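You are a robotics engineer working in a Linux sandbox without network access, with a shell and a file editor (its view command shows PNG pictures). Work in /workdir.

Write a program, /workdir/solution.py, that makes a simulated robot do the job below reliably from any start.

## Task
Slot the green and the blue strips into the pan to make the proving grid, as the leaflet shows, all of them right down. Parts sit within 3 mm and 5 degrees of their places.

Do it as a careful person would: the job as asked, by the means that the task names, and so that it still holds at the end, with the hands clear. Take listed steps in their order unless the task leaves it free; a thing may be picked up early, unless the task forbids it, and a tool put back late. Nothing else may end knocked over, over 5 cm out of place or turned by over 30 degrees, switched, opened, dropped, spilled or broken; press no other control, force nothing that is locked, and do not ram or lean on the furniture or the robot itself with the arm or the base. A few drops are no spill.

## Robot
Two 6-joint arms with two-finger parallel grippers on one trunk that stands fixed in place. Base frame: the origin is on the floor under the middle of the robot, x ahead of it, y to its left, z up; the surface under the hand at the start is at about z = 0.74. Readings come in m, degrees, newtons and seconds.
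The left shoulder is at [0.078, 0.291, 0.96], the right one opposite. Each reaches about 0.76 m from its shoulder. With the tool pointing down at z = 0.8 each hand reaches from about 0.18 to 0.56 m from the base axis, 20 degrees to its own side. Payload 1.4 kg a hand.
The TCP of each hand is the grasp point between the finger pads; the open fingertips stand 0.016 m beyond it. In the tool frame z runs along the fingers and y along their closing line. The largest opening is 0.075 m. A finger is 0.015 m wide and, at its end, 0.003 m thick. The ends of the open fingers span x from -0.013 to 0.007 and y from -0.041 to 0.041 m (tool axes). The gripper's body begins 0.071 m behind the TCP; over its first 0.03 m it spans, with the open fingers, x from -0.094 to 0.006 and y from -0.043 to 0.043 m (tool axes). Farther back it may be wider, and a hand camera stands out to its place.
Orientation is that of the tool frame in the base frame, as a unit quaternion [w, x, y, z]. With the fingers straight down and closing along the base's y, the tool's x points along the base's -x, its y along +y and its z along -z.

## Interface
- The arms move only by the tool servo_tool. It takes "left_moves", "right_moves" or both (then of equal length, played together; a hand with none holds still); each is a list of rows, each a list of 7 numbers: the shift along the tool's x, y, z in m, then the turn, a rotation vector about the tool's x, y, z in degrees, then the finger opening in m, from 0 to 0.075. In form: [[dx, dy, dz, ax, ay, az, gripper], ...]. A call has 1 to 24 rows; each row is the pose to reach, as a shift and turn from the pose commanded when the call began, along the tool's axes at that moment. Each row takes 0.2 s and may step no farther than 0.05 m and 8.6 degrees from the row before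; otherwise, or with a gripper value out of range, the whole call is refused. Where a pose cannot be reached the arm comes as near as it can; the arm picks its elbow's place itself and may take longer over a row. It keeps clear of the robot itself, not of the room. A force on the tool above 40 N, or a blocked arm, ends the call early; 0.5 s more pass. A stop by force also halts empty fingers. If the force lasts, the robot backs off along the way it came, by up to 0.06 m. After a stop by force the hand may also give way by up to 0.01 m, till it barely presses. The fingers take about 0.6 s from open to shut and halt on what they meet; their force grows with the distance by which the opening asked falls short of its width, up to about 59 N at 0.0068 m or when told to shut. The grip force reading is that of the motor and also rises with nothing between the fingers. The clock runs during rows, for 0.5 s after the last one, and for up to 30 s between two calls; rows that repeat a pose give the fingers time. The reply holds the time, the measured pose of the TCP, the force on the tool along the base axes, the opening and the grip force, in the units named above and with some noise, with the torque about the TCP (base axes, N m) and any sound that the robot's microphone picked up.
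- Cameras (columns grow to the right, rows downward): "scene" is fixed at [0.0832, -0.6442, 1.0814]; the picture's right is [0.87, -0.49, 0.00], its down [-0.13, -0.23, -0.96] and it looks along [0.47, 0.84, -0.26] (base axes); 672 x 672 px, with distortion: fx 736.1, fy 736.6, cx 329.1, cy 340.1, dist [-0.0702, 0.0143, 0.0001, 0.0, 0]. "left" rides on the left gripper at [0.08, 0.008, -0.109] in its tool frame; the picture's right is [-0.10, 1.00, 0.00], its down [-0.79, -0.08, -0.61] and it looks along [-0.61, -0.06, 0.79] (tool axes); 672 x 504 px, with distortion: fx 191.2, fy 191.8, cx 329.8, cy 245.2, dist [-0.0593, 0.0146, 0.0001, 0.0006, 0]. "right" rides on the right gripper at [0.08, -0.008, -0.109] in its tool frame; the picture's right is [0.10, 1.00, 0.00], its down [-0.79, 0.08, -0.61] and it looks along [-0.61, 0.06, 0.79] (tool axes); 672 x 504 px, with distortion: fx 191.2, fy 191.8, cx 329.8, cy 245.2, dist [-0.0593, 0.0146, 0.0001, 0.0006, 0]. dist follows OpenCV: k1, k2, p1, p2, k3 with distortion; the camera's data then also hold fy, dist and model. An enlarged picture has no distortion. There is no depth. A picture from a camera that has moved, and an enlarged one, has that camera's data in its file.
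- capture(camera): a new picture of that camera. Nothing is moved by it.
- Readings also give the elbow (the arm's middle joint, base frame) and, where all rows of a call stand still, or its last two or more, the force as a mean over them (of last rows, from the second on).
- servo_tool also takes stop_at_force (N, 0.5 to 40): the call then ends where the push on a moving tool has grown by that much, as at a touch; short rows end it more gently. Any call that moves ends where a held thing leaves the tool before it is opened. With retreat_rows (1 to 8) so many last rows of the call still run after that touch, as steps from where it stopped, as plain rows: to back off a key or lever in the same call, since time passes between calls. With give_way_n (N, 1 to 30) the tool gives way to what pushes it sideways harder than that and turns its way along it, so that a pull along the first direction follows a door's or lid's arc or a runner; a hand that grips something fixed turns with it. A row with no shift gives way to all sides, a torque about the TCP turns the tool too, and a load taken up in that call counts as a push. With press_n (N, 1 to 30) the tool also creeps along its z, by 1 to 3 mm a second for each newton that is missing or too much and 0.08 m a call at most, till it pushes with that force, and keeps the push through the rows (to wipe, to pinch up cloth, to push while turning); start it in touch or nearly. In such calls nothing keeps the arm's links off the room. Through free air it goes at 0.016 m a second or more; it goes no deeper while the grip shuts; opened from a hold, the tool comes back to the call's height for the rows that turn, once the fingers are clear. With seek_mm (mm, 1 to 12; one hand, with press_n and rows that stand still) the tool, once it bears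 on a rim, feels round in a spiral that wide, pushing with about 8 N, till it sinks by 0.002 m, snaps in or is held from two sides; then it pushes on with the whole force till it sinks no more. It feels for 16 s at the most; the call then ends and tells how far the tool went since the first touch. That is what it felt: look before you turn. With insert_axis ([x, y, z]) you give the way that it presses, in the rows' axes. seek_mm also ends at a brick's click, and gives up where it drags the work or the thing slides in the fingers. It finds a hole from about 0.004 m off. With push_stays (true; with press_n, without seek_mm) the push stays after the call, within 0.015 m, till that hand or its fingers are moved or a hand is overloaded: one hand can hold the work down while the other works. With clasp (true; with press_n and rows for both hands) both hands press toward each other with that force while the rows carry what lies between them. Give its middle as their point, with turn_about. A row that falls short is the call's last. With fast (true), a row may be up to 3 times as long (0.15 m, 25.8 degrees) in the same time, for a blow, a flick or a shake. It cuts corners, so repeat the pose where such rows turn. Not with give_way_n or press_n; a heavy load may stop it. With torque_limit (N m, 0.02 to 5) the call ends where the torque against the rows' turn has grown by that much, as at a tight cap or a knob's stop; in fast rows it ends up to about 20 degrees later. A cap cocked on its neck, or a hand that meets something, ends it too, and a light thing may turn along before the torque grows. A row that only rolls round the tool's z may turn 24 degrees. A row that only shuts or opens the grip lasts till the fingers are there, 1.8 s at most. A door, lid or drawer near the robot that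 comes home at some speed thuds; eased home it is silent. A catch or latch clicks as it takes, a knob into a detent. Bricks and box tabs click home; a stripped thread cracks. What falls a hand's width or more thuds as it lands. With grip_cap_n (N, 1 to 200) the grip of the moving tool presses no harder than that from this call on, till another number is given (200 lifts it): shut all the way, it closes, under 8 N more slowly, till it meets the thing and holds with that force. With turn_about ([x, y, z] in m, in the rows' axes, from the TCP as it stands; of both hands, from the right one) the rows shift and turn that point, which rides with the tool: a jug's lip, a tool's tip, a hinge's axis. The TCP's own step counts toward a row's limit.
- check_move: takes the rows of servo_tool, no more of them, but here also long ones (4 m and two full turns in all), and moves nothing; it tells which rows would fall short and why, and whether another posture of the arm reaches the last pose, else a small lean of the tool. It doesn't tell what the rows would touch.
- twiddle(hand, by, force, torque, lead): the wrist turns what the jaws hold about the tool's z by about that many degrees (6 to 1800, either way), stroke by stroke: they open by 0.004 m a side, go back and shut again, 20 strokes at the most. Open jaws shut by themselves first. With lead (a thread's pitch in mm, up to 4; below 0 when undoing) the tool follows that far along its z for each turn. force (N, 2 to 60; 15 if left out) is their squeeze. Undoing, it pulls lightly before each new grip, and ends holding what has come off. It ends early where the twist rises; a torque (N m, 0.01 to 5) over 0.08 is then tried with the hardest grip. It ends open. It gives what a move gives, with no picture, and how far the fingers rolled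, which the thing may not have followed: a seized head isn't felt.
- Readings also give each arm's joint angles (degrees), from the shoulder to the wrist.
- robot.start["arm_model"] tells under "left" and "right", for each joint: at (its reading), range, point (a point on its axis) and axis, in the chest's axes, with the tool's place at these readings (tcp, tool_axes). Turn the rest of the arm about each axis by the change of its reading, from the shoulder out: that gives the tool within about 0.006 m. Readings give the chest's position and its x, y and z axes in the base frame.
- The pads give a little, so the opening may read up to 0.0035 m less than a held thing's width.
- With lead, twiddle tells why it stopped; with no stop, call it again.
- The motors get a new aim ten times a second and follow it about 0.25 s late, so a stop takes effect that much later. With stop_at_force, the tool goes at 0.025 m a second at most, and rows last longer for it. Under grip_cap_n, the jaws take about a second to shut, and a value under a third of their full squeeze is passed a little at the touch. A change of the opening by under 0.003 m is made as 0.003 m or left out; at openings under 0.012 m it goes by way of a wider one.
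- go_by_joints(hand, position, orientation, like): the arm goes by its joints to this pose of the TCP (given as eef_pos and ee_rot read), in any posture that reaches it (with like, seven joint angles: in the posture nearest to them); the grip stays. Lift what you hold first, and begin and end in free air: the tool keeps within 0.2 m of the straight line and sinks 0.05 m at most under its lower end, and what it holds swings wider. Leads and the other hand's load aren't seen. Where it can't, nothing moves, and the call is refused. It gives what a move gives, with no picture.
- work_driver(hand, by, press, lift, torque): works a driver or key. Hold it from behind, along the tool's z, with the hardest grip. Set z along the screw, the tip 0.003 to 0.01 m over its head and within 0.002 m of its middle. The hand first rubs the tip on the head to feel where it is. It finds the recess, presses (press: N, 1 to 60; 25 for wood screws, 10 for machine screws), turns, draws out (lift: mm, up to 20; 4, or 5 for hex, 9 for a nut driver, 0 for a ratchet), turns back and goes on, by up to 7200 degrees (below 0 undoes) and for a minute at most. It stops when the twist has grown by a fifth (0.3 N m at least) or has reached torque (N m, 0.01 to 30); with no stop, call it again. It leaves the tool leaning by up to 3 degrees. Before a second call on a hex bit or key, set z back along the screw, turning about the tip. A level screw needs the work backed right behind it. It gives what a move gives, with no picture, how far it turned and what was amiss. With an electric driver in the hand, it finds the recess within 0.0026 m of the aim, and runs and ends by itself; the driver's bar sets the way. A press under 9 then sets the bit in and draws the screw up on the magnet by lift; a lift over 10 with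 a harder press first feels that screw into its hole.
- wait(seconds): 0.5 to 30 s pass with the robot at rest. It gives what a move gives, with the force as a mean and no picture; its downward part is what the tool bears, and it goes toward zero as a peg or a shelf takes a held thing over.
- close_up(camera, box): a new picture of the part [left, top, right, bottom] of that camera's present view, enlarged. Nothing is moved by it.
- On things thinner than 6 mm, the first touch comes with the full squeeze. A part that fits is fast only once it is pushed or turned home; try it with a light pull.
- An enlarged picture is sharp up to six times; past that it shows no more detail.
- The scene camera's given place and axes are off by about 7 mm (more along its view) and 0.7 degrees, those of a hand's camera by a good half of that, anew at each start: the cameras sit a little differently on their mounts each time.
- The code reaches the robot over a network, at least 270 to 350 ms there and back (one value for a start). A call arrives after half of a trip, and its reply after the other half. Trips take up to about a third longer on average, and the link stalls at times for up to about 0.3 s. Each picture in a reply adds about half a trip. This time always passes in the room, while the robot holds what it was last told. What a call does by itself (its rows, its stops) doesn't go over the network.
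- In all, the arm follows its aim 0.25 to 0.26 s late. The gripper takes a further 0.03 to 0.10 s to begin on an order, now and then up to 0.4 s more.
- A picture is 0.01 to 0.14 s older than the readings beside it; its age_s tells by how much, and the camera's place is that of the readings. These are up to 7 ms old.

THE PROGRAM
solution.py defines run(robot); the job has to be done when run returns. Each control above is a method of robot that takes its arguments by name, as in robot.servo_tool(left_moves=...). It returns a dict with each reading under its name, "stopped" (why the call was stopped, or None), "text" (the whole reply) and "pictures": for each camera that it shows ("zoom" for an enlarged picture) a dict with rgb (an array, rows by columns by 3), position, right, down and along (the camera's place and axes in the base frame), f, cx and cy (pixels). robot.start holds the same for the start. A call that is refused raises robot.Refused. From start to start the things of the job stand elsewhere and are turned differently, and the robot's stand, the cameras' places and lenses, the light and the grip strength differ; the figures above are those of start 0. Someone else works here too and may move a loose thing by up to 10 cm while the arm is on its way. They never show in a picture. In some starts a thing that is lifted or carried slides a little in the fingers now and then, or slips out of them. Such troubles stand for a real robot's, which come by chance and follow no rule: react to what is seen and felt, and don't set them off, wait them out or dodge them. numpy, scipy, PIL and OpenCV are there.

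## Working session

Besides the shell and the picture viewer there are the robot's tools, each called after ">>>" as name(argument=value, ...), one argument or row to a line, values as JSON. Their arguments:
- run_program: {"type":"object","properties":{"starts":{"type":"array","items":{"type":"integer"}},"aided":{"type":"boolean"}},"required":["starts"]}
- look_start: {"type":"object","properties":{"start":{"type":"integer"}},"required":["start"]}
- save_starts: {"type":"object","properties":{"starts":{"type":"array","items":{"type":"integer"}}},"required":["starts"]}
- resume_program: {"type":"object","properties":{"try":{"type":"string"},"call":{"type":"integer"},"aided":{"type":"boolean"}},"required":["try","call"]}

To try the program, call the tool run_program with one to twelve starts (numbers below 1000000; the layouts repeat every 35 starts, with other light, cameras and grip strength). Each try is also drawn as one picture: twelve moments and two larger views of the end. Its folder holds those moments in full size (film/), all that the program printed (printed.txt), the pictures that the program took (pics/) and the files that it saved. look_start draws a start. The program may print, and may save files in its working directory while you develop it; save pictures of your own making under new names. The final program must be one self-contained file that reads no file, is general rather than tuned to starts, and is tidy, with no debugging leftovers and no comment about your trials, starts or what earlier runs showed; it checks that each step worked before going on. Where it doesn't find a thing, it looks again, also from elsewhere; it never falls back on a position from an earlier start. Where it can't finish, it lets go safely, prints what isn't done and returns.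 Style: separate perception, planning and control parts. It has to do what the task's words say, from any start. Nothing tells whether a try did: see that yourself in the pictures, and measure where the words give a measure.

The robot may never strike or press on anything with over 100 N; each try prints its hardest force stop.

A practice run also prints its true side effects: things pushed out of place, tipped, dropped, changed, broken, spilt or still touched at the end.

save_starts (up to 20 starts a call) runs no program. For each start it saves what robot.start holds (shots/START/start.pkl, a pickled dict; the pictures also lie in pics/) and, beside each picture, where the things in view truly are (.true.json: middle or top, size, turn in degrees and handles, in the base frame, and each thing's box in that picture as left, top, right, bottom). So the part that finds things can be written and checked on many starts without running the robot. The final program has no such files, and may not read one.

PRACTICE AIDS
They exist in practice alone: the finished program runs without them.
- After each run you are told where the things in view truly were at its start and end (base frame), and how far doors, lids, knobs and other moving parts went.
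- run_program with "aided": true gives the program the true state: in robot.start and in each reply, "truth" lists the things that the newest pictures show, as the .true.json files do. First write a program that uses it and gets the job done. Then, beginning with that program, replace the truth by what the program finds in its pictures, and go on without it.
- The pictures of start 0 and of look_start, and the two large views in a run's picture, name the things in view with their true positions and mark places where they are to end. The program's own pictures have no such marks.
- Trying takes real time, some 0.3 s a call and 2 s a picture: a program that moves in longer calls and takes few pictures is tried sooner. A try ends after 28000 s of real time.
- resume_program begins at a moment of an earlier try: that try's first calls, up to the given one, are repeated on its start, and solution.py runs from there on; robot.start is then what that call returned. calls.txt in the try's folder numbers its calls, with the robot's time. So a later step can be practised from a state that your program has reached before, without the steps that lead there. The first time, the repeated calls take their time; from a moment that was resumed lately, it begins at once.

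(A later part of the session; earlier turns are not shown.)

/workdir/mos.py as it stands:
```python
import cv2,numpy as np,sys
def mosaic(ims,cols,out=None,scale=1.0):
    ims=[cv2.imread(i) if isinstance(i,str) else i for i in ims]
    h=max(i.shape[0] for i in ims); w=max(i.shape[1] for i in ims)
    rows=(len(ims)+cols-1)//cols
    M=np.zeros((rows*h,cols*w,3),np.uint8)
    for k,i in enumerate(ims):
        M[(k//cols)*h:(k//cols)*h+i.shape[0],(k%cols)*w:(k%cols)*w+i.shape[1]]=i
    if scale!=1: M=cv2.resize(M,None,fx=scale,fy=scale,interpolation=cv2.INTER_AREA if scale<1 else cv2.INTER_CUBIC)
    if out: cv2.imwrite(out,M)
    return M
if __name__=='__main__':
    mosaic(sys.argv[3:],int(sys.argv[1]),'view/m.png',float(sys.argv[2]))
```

View /workdir/view/a.png

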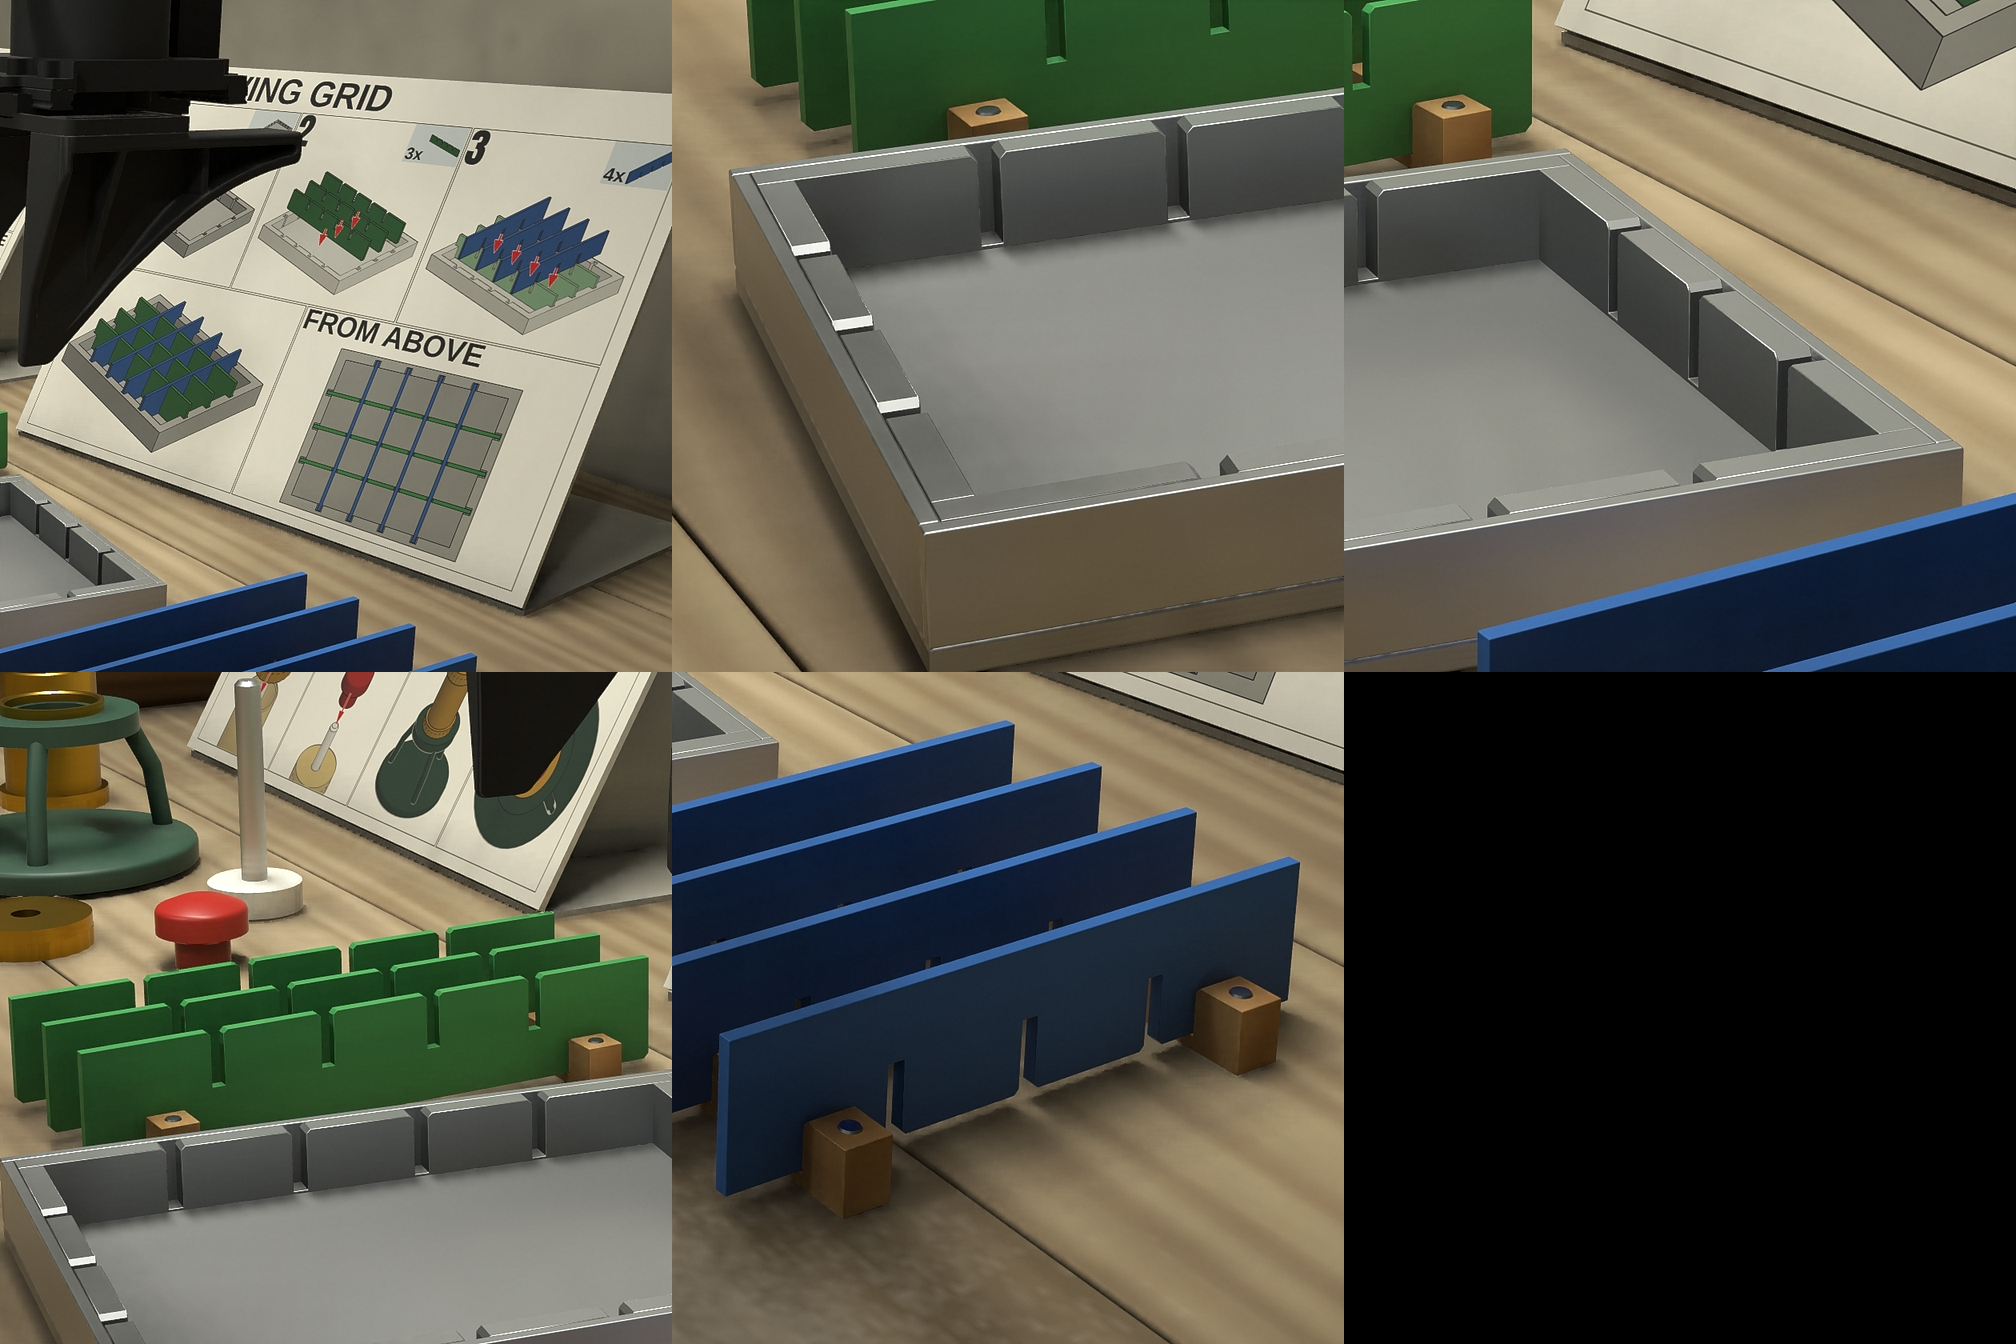

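View /workdir/view/m.png

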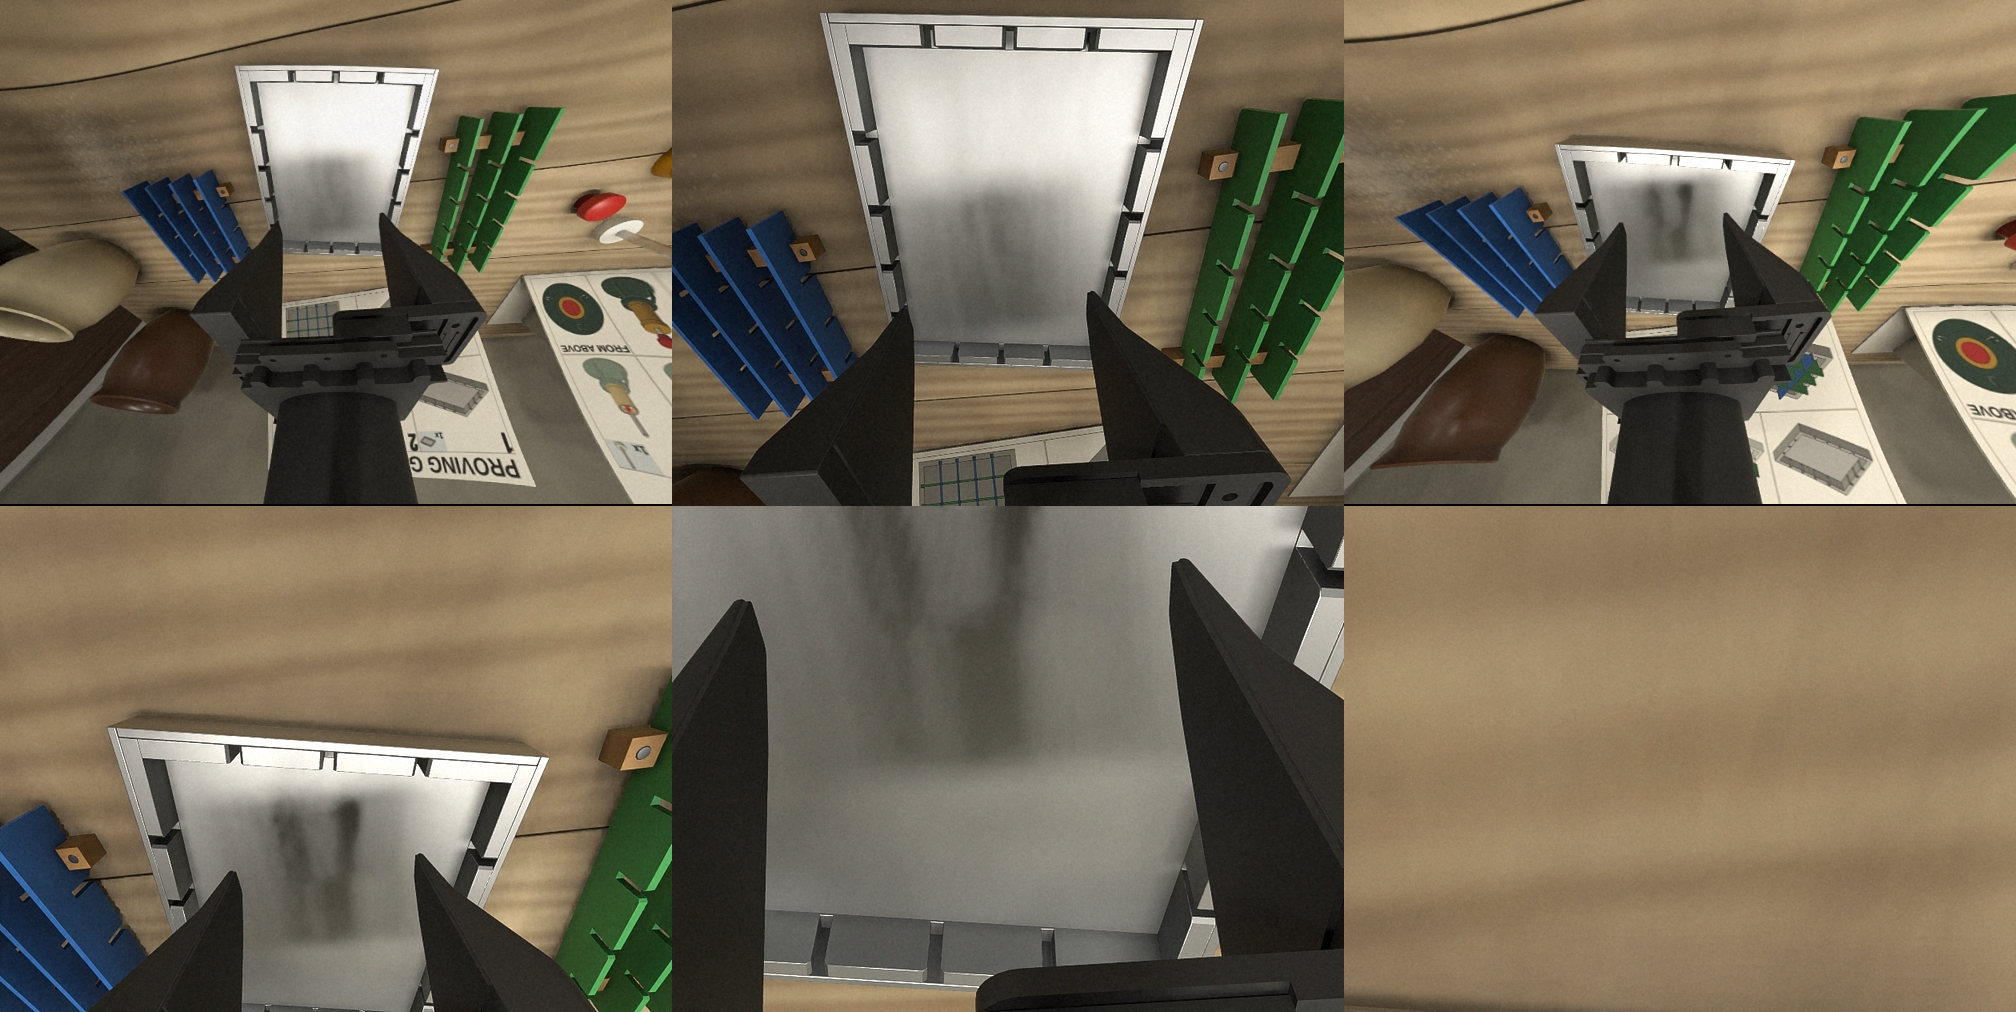

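```bash
cd /workdir; mkdir -p dev; cat > dev/base0.py <<'E'
import numpy as np, pickle, cv2
from scipy.spatial.transform import Rotation as Rot
def T(R=np.eye(3),p=(0,0,0)):
    M=np.eye(4); M[:3,:3]=R; M[:3,3]=p; return M
def inv(M): return T(M[:3,:3].T,-M[:3,:3].T@M[:3,3])
def rv(v): return Rot.from_rotvec(v).as_matrix()
def tool(p,yaw=0,tilt=0,roll=0):
    return T(rv([0,0,np.radians(yaw)])@rv([np.radians(roll),0,0])@rv([0,-np.radians(tilt),0])@np.diag([-1.,1,-1]),p)
def read(r,h):
    q=r[h+'_ee_rot']; return T(Rot.from_quat([q[1],q[2],q[3],q[0]]).as_matrix(),r[h+'_eef_pos'])
LOG=[]
class Arm:
    def __init__(s,robot,h):
        s.robot=robot; s.h=h; s.last=robot.start; s.cmd=read(robot.start,h); s.g=0.075
    def path(s,poses,tag='',**kw):
        rows=[]
        for P in poses:
            D=inv(s.cmd)@P
            rows.append([*map(float,D[:3,3]),*map(float,np.degrees(Rot.from_matrix(D[:3,:3]).as_rotvec())),float(s.g)])
        r=s.robot.servo_tool(**{s.h+'_moves':rows},**kw); s.cmd=poses[-1].copy(); s.last=r
        LOG.append(dict(kind='move',tag=tag,h=s.h,cmd=s.cmd.copy(),r=r))
        if r['stopped']: print('STOP',tag,r['stopped'])
        return r
    def go(s,P,step=0.025,ang=6,tag='',hold=0,**kw):
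        D=inv(s.cmd)@P; w=Rot.from_matrix(D[:3,:3]).as_rotvec()
        n=int(max(1,np.ceil(np.linalg.norm(D[:3,3])/step),np.ceil(np.degrees(np.linalg.norm(w))/ang)))
        ps=[s.cmd@T(rv(w*k/n),D[:3,3]*k/n) for k in range(1,n+1)]+[P]*hold
        for i in range(0,len(ps),24): r=s.path(ps[i:i+24],tag,**kw)
        return r
    def shot(s,tag='',box=None,cam=None):
        cam=cam or s.h
        r=s.robot.capture(camera=cam) if box is None else s.robot.close_up(camera=cam,box=box)
        LOG.append(dict(kind='pic',tag=tag,h=cam,r=r,last=s.last,box=box))
        return r
def save(): pickle.dump(LOG,open('log.pkl','wb'))
E
cat > dev/e2.py <<'E'
def run(robot):
    L=Arm(robot,'left'); R=Arm(robot,'right')
    print(robot.check_move(left_moves=[[0,0,0,0,0,0,0.075]]))
    print(robot.check_move(left_moves=[[-0.6,0,0,0,0,0,0.075]]))
    R.go(tool([0.33,-0.17,0.93],40,10)); R.shot('obs')
    L.go(tool([0.42,0.1,0.95],0,10)); L.shot('a')
    P=tool([0.46,0.05,0.84],0,20)
    L.go(P); L.shot('b'); L.shot('bz',[170,40,490,300]); R.shot('obs'); R.shot('obsz',[230,130,450,300])
    print(robot.wait(seconds=3)['text'])
    for ax in range(3):
        for d in [1]*8+[-1]*16+[1]*8:
            P=P.copy(); P[ax,3]+=d*0.001; L.go(P,tag=f't{ax}')
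    for ax in range(3):
        for d in [1]*6+[-1]*12+[1]*6:
            P=P.copy(); w=np.zeros(3); w[ax]=np.radians(d*0.4); P[:3,:3]=rv(w)@P[:3,:3]; L.go(P,tag=f'r{ax}')
    for dp,yaw,tilt,roll in [([0.02,0,0],0,20,0),([-0.02,0,0],0,20,0),([0,0,0],0,20,0),([0,0.02,0],0,20,0),([0,0,0],0,20,0),([0,-0.02,0],0,20,0),([0,0,0],0,20,0),([0,0,0.03],0,20,0),([0,0,0],0,20,0),([0,0,0],10,20,0),([0,0,0],0,20,0),([0,0,0],-10,20,0),([0,0,0],0,20,0),([0,0,0],0,20,8),([0,0,0],0,20,0),([0,0,0],0,20,-8),([0,0,0],0,20,0),([0,0,0],0,0,0),([0,0,0],-45,20,0),([0,0,0],-90,20,0),([0,0.05,0.08],-90,0,0),([-0.1,0.1,0.08],-40,0,0),([0.01,0.16,0.02],0,20,0)]:
        L.go(tool(np.array([0.46,0.05,0.84])+dp,yaw,tilt,roll)); L.shot('cal')
    L.shot('scene',cam='scene')
    L.shot('scene',box=[180,230,340,390],cam='scene')
    save()
E
cat dev/base0.py dev/e2.py > solution.py
```

```text
(no output)
```

>>> run_program(
  starts=[0],
  aided=true,
)

```text
start 0: the program ran to its end; ended at 231 s after 228 calls; force stops 0; side effects: none; picture: runs/005_start0/film.png
truly, at the start (base frame, m): slotted pan middle [0.436, 0.055, 0.754], turned -9.0 degrees; long green strip middle [0.49, 0.21, 0.764], turned 0.0 degrees; long green strip middle [0.49, 0.246, 0.764], turned 0.0 degrees; long green strip middle [0.49, 0.282, 0.764], turned 0.0 degrees; short blue strip middle [0.49, -0.11, 0.764], turned 0.0 degrees; short blue strip middle [0.49, -0.146, 0.764], turned 0.0 degrees; short blue strip middle [0.49, -0.182, 0.764], turned 0.0 degrees; short blue strip middle [0.49, -0.218, 0.764], turned 0.0 degrees; small crock middle [0.535, -0.42, 0.812], turned 180.0 degrees; red knob middle [0.51, 0.425, 0.755], turned -90.0 degrees
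truly, at the end (base frame, m): slotted pan middle [0.436, 0.055, 0.754], turned -9.0 degrees; long green strip middle [0.49, 0.21, 0.764], turned 0.0 degrees; long green strip middle [0.49, 0.246, 0.764], turned 0.0 degrees; long green strip middle [0.49, 0.282, 0.764], turned 0.0 degrees; short blue strip middle [0.49, -0.11, 0.764], turned 0.0 degrees; short blue strip middle [0.49, -0.146, 0.764], turned 0.0 degrees; short blue strip middle [0.49, -0.182, 0.764], turned 0.0 degrees; short blue strip middle [0.49, -0.218, 0.764], turned 0.0 degrees; red knob middle [0.51, 0.425, 0.755], turned -90.0 degrees; brass screw cap middle [0.455, 0.495, 0.747], turned -90.0 degrees; plunger middle [0.565, 0.495, 0.794], turned -90.0 degrees; proving grid leaflet middle [0.778, 0.085, 0.873], turned -82.0 degrees; small crock middle [0.535, -0.42, 0.812], turned 180.0 degrees; press stand middle [0.515, 0.62, 0.781], turned -90.0 degrees
 0.551 m and 0.0 degrees; no clear posture reaches the last pose from here)', 'left hand would fall short': 'row 1 (row 1: joint 4 at its end (1 is at the shoulder); short by 0.551 m and 0.0 degrees; no clear posture reaches the last pose from here)', 'truth': [{'name': 'slotted pan', 'centre': [0.436, 0.055, 0.754], 'size': [0.234, 0.192, 0.028], 'yaw': -9.0, 'tilt': 0, 'foot_top_z': [0.74, 0.768]}, {'name': 'long green strip', 'centre': [0.49, 0.21, 0.764], 'size': [0.225, 0.004, 0.04], 'yaw': 0.0, 'tilt': 0, 'foot_top_z': [0.744, 0.784]}, {'name': 'long green strip', 'centre': [0.49, 0.246, 0.764], 'size': [0.225, 0.004, 0.04], 'yaw': 0.0, 'tilt': 0, 'foot_top_z': [0.744, 0.784]}, {'name': 'long green strip', 'centre': [0.49, 0.282, 0.764], 'size': [0.225, 0.004, 0.04], 'yaw': 0.0, 'tilt': 0, 'foot_top_z': [0.744, 0.784]}, {'name': 'short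 blue strip', 'centre': [0.49, -0.11, 0.764], 'size': [0.183, 0.004, 0.04], 'yaw': 0.0, 'tilt': 0, 'foot_top_z': [0.744, 0.784]}, {'name': 'short blue strip', 'centre': [0.49, -0.146, 0.764], 'size': [0.183, 0.004, 0.04], 'yaw': 0.0, 'tilt': 0, 'foot_top_z': [0.744, 0.784]}, {'name': 'short blue strip', 'centre': [0.49, -0.182, 0.764], 'size': [0.183, 0.004, 0.04], 'yaw': 0.0, 'tilt': 0, 'foot_top_z': [0.744, 0.784]}, {'name': 'short blue strip', 'centre': [0.49, -0.218, 0.764], 'size': [0.183, 0.004, 0.04], 'yaw': 0.0, 'tilt': 0, 'foot_top_z': [0.744, 0.784]}, {'name': 'small crock', 'centre': [0.535, -0.42, 0.812], 'size': [0.142, 0.139, 0.144], 'yaw': 180.0, 'tilt': 0, 'foot_top_z': [0.74, 0.884]}, {'name': 'red knob', 'centre': [0.51, 0.425, 0.755], 'size': [0.04, 0.04, 0.03], 'yaw': -90.0, 'tilt': 0, 'foot_top_z': [0.74, 0.77]}], 'pictures': {}}
time_s: 13.6
left_eef_pos: [0.4614, 0.0499, 0.847]
left_ee_rot: [0.172, 0.001, 0.985, -0.003]
left_wrist_force: [-0.7, 0.1, -0.4]
left_mean force: [-0.63, 0.64, 0.45]
left_moment: [-0.01, -0.01, -0.02]
left_opening: 0.0751
left_finger_force: 0.0
left_joint angles: [32.8, 41.6, 0.0, 77.9, 43.5, 100.2, 31.1]
left_elbow: [0.2241, 0.1941, 1.1569]
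right_eef_pos: [0.3311, -0.1724, 0.9285]
right_ee_rot: [0.075, -0.334, 0.939, 0.026]
right_wrist_force: [1.2, 0.3, 0.4]
right_mean force: [1.52, 0.3, 0.39]
right_moment: [-0.08, 0.02, 0.0]
right_opening: 0.0751
right_finger_force: 0.1
right_joint angles: [26.0, 8.2, 0.0, 106.7, 56.2, 88.0, -13.1]
right_elbow: [0.112, -0.2751, 1.221]
chest position: [0.0001, -0.0001, 0.96]
chest axes: [[1.0, 0.0, 0.0], [0.0, 1.0, 0.0], [0.0, 0.0, 1.0]]
```

```bash
cd /workdir; cat > dev/an2.py <<'E'
import sys; sys.path.insert(0,'dev')
from base0 import *
np.set_printoptions(precision=1,suppress=True,linewidth=200)
L=pickle.load(open('runs/005_start0/log.pkl','rb'))
am=pickle.load(open('shots/0/start.pkl','rb'))['arm_model']['left']
J=[0,1,3,4,5,6]
def fk(q):
    M=np.eye(4)
    for k,j in enumerate(J):
        a=np.array(am['axis'][j]); p=np.array(am['point'][j]); R=rv(a/np.linalg.norm(a)*np.radians(q[k]-am['at'][j])); M=M@T(R,p-R@p)
    return T(p=[0,0,0.96])@M@T(Rot.from_matrix(np.array(am['tool_axes']).T).as_matrix(),am['tcp'])
from scipy.optimize import least_squares
def err(A,B): return np.r_[(A[:3,3]-B[:3,3])*1000,np.degrees(Rot.from_matrix(A[:3,:3]@B[:3,:3].T).as_rotvec())]
def ik(P,q): return least_squares(lambda q:err(fk(q),P),q).x
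if __name__=='__main__':
  import matplotlib; matplotlib.use('Agg'); import matplotlib.pyplot as plt
  D=[]
  for e in L:
    if e['kind']=='move' and e['h']=='left':
        M=read(e['r'],'left'); q=np.array(e['r']['left_joint angles'])[J]; qc=ik(e['cmd'],q)
        D.append((q,qc,err(M,e['cmd']),err(fk(q),M),e['r']['left_wrist_force']))
  D=[np.array(x) for x in zip(*D)]
  print(np.abs(D[3]).max(0))
  f,a=plt.subplots(4,2,figsize=(18,12)); a=a.ravel()
  for k in range(6): a[k].plot(D[0][1:170,k],'.-'); a[k].plot(D[1][1:170,k],'.-'); a[k].grid()
  a[6].plot(D[2][1:,:3]); a[6].grid(); a[7].plot((D[0]-D[1])[1:]); a[7].grid(); a[7].legend(list('123456'))
  plt.tight_layout(); plt.savefig('view/a.png',dpi=90)
E
python3 dev/an2.py
```

```text
Traceback (most recent call last):
  File "/workdir/dev/an2.py", line 16, in <module>
    import matplotlib; matplotlib.use('Agg'); import matplotlib.pyplot as plt
    ^^^^^^^^^^^^^^^^^
ModuleNotFoundError: No module named 'matplotlib'
```

```bash
cd /workdir; pip list 2>/dev/null | head -40; cat > dev/plot.py <<'E'
import cv2,numpy as np
COL=[(200,0,0),(0,140,0),(0,0,220),(180,0,180),(0,160,200),(0,0,0),(120,120,120),(200,160,0)]
def panel(series,title='',w=900,h=270,x=None,lines=True):
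    im=np.full((h,w,3),255,np.uint8); series=[np.asarray(s,float) for s in series]
    lo=min(np.nanmin(s) for s in series); hi=max(np.nanmax(s) for s in series)+1e-9
    st=10**np.floor(np.log10((hi-lo)/2)); 
    if (hi-lo)/st>10: st*=2
    Y=lambda v:int(h-10-(v-lo)/(hi-lo)*(h-25))
    for v in np.arange(np.ceil(lo/st)*st,hi,st):
        cv2.line(im,(45,Y(v)),(w,Y(v)),(220,220,220)); cv2.putText(im,f'{v:.4g}',(0,Y(v)+4),0,0.4,(0,0,0))
    for k,s in enumerate(series):
        xs=np.arange(len(s)) if x is None else np.asarray(x)
        X=(50+(xs-xs.min())/(np.ptp(xs)+1e-9)*(w-55)).astype(int)
        pts=[(int(a),Y(b)) for a,b in zip(X,s) if np.isfinite(b)]
        if lines: cv2.polylines(im,[np.array(pts)],False,COL[k%8],1,cv2.LINE_AA)
        for p in pts: cv2.circle(im,p,1 if lines else 2,COL[k%8],-1)
    cv2.putText(im,title,(60,12),0,0.45,(0,0,0)); return im
E
python3 - <<'E'
s=open('dev/an2.py').read()
s=s.replace("  import matplotlib; matplotlib.use('Agg'); import matplotlib.pyplot as plt\n","  sys.path.insert(0,'.'); from plot import *; from mos import mosaic\n")
s=s[:s.index("  f,a=plt")]+"""  mosaic([panel([D[0][1:170,k],D[1][1:170,k]],f'j{k+1} blue read, green cmd') for k in range(6)]+[panel(D[2][1:,:3].T),panel((D[0]-D[1])[1:].T)],2,'view/a.png')
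"""
open('dev/an2.py','w').write(s)
E
python3 dev/an2.py
```

```text
[0.6 0.7 0.8 0.2 0.2 0.2]
```

View /workdir/view/a.png

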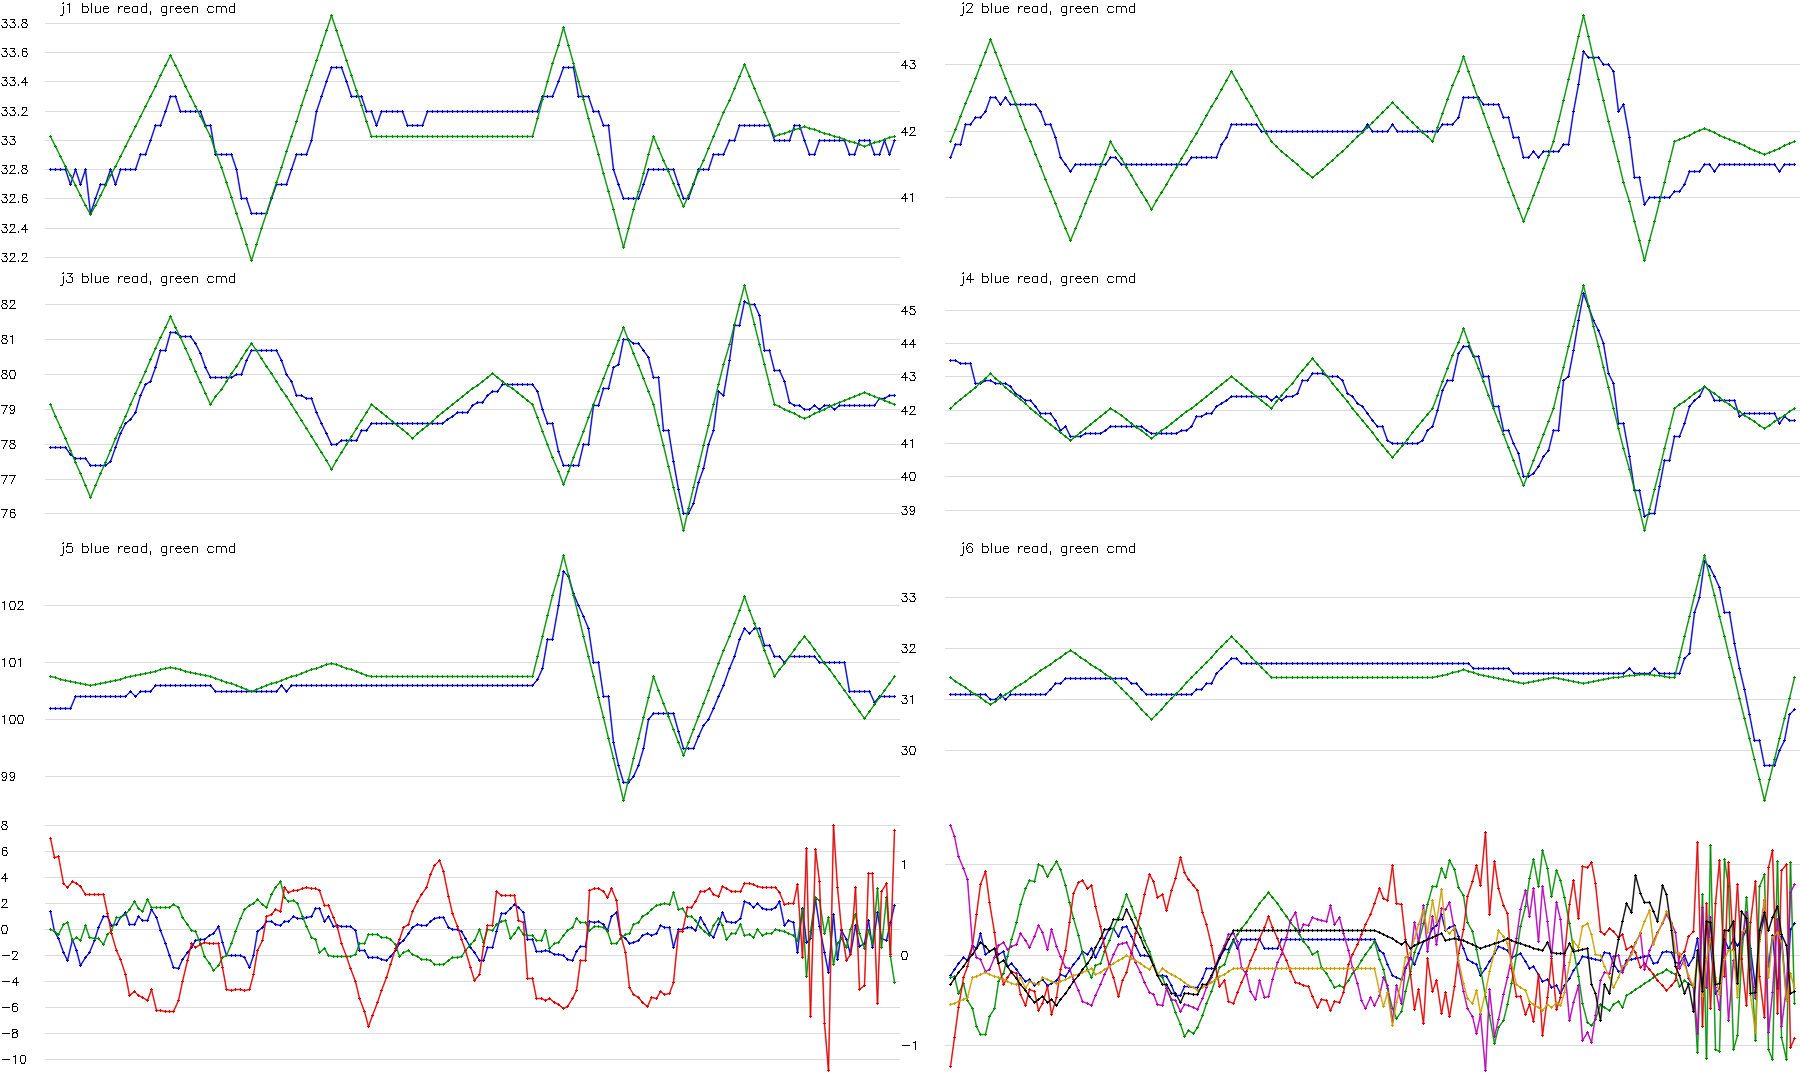

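```bash
cd /workdir; python3 -c "
from mos import *
import json
mosaic([cv2.imread(f'shots/{s}/pics/000_left.png')[60:330,130:530] for s in [6,10,11,15,23,24,26,27,28,30,31,33]],4,'view/a.png',1.2)
for s in [0,1,2,3,6]:
  for c in ['left','right']:
    j=json.load(open(f'shots/{s}/pics/000_{c}.json')); print(s,c,j['f'],j['fy'],j['cx'],j['cy'],j['dist'])
"; ls runs/005_start0/pics/*.png | tr '\n' ' '; P=runs/005_start0/pics; python3 mos.py 3 1 $(ls $P/*.png | sed -n '4,9p') $(ls $P/*.png | tail -3)
```

```text
0 left 191.2 191.8 329.8 245.2 [-0.0593, 0.0146, 0.0001, 0.0006, 0]
0 right 191.2 191.8 329.8 245.2 [-0.0593, 0.0146, 0.0001, 0.0006, 0]
1 left 191.2 191.8 329.8 245.2 [-0.0593, 0.0146, 0.0001, 0.0006, 0]
1 right 191.2 191.8 329.8 245.2 [-0.0593, 0.0146, 0.0001, 0.0006, 0]
2 left 191.2 191.8 329.8 245.2 [-0.0593, 0.0146, 0.0001, 0.0006, 0]
2 right 191.2 191.8 329.8 245.2 [-0.0593, 0.0146, 0.0001, 0.0006, 0]
3 left 191.2 191.8 329.8 245.2 [-0.0593, 0.0146, 0.0001, 0.0006, 0]
3 right 191.2 191.8 329.8 245.2 [-0.0593, 0.0146, 0.0001, 0.0006, 0]
6 left 191.2 191.8 329.8 245.2 [-0.0593, 0.0146, 0.0001, 0.0006, 0]
6 right 191.2 191.8 329.8 245.2 [-0.0593, 0.0146, 0.0001, 0.0006, 0]
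runs/005_start0/pics/000_left.png runs/005_start0/pics/000_right.png runs/005_start0/pics/000_scene.png runs/005_start0/pics/004_right.png runs/005_start0/pics/007_left.png runs/005_start0/pics/009_left.png runs/005_start0/pics/010_zoom.png runs/005_start0/pics/011_right.png runs/005_start0/pics/012_zoom.png runs/005_start0/pics/212_left.png runs/005_start0/pics/214_left.png runs/005_start0/pics/216_left.png runs/005_start0/pics/218_left.png runs/005_start0/pics/220_left.png runs/005_start0/pics/223_left.png runs/005_start0/pics/225_left.png runs/005_start0/pics/227_left.png runs/005_start0/pics/229_left.png runs/005_start0/pics/231_left.png runs/005_start0/pics/233_left.png runs/005_start0/pics/235_left.png runs/005_start0/pics/238_left.png runs/005_start0/pics/240_left.png runs/005_start0/pics/242_left.png runs/005_start0/pics/244_left.png runs/005_start0/pics/246_left.png runs/005_start0/pics/248_left.png runs/005_start0/pics/251_left.png runs/005_start0/pics/253_left.png runs/005_start0/pics/255_left.png runs/005_start0/pics/257_left.png runs/005_start0/pics/259_left.png runs/005_start0/pics/261_scene.png runs/005_start0/pics/262_zoom.png 
```

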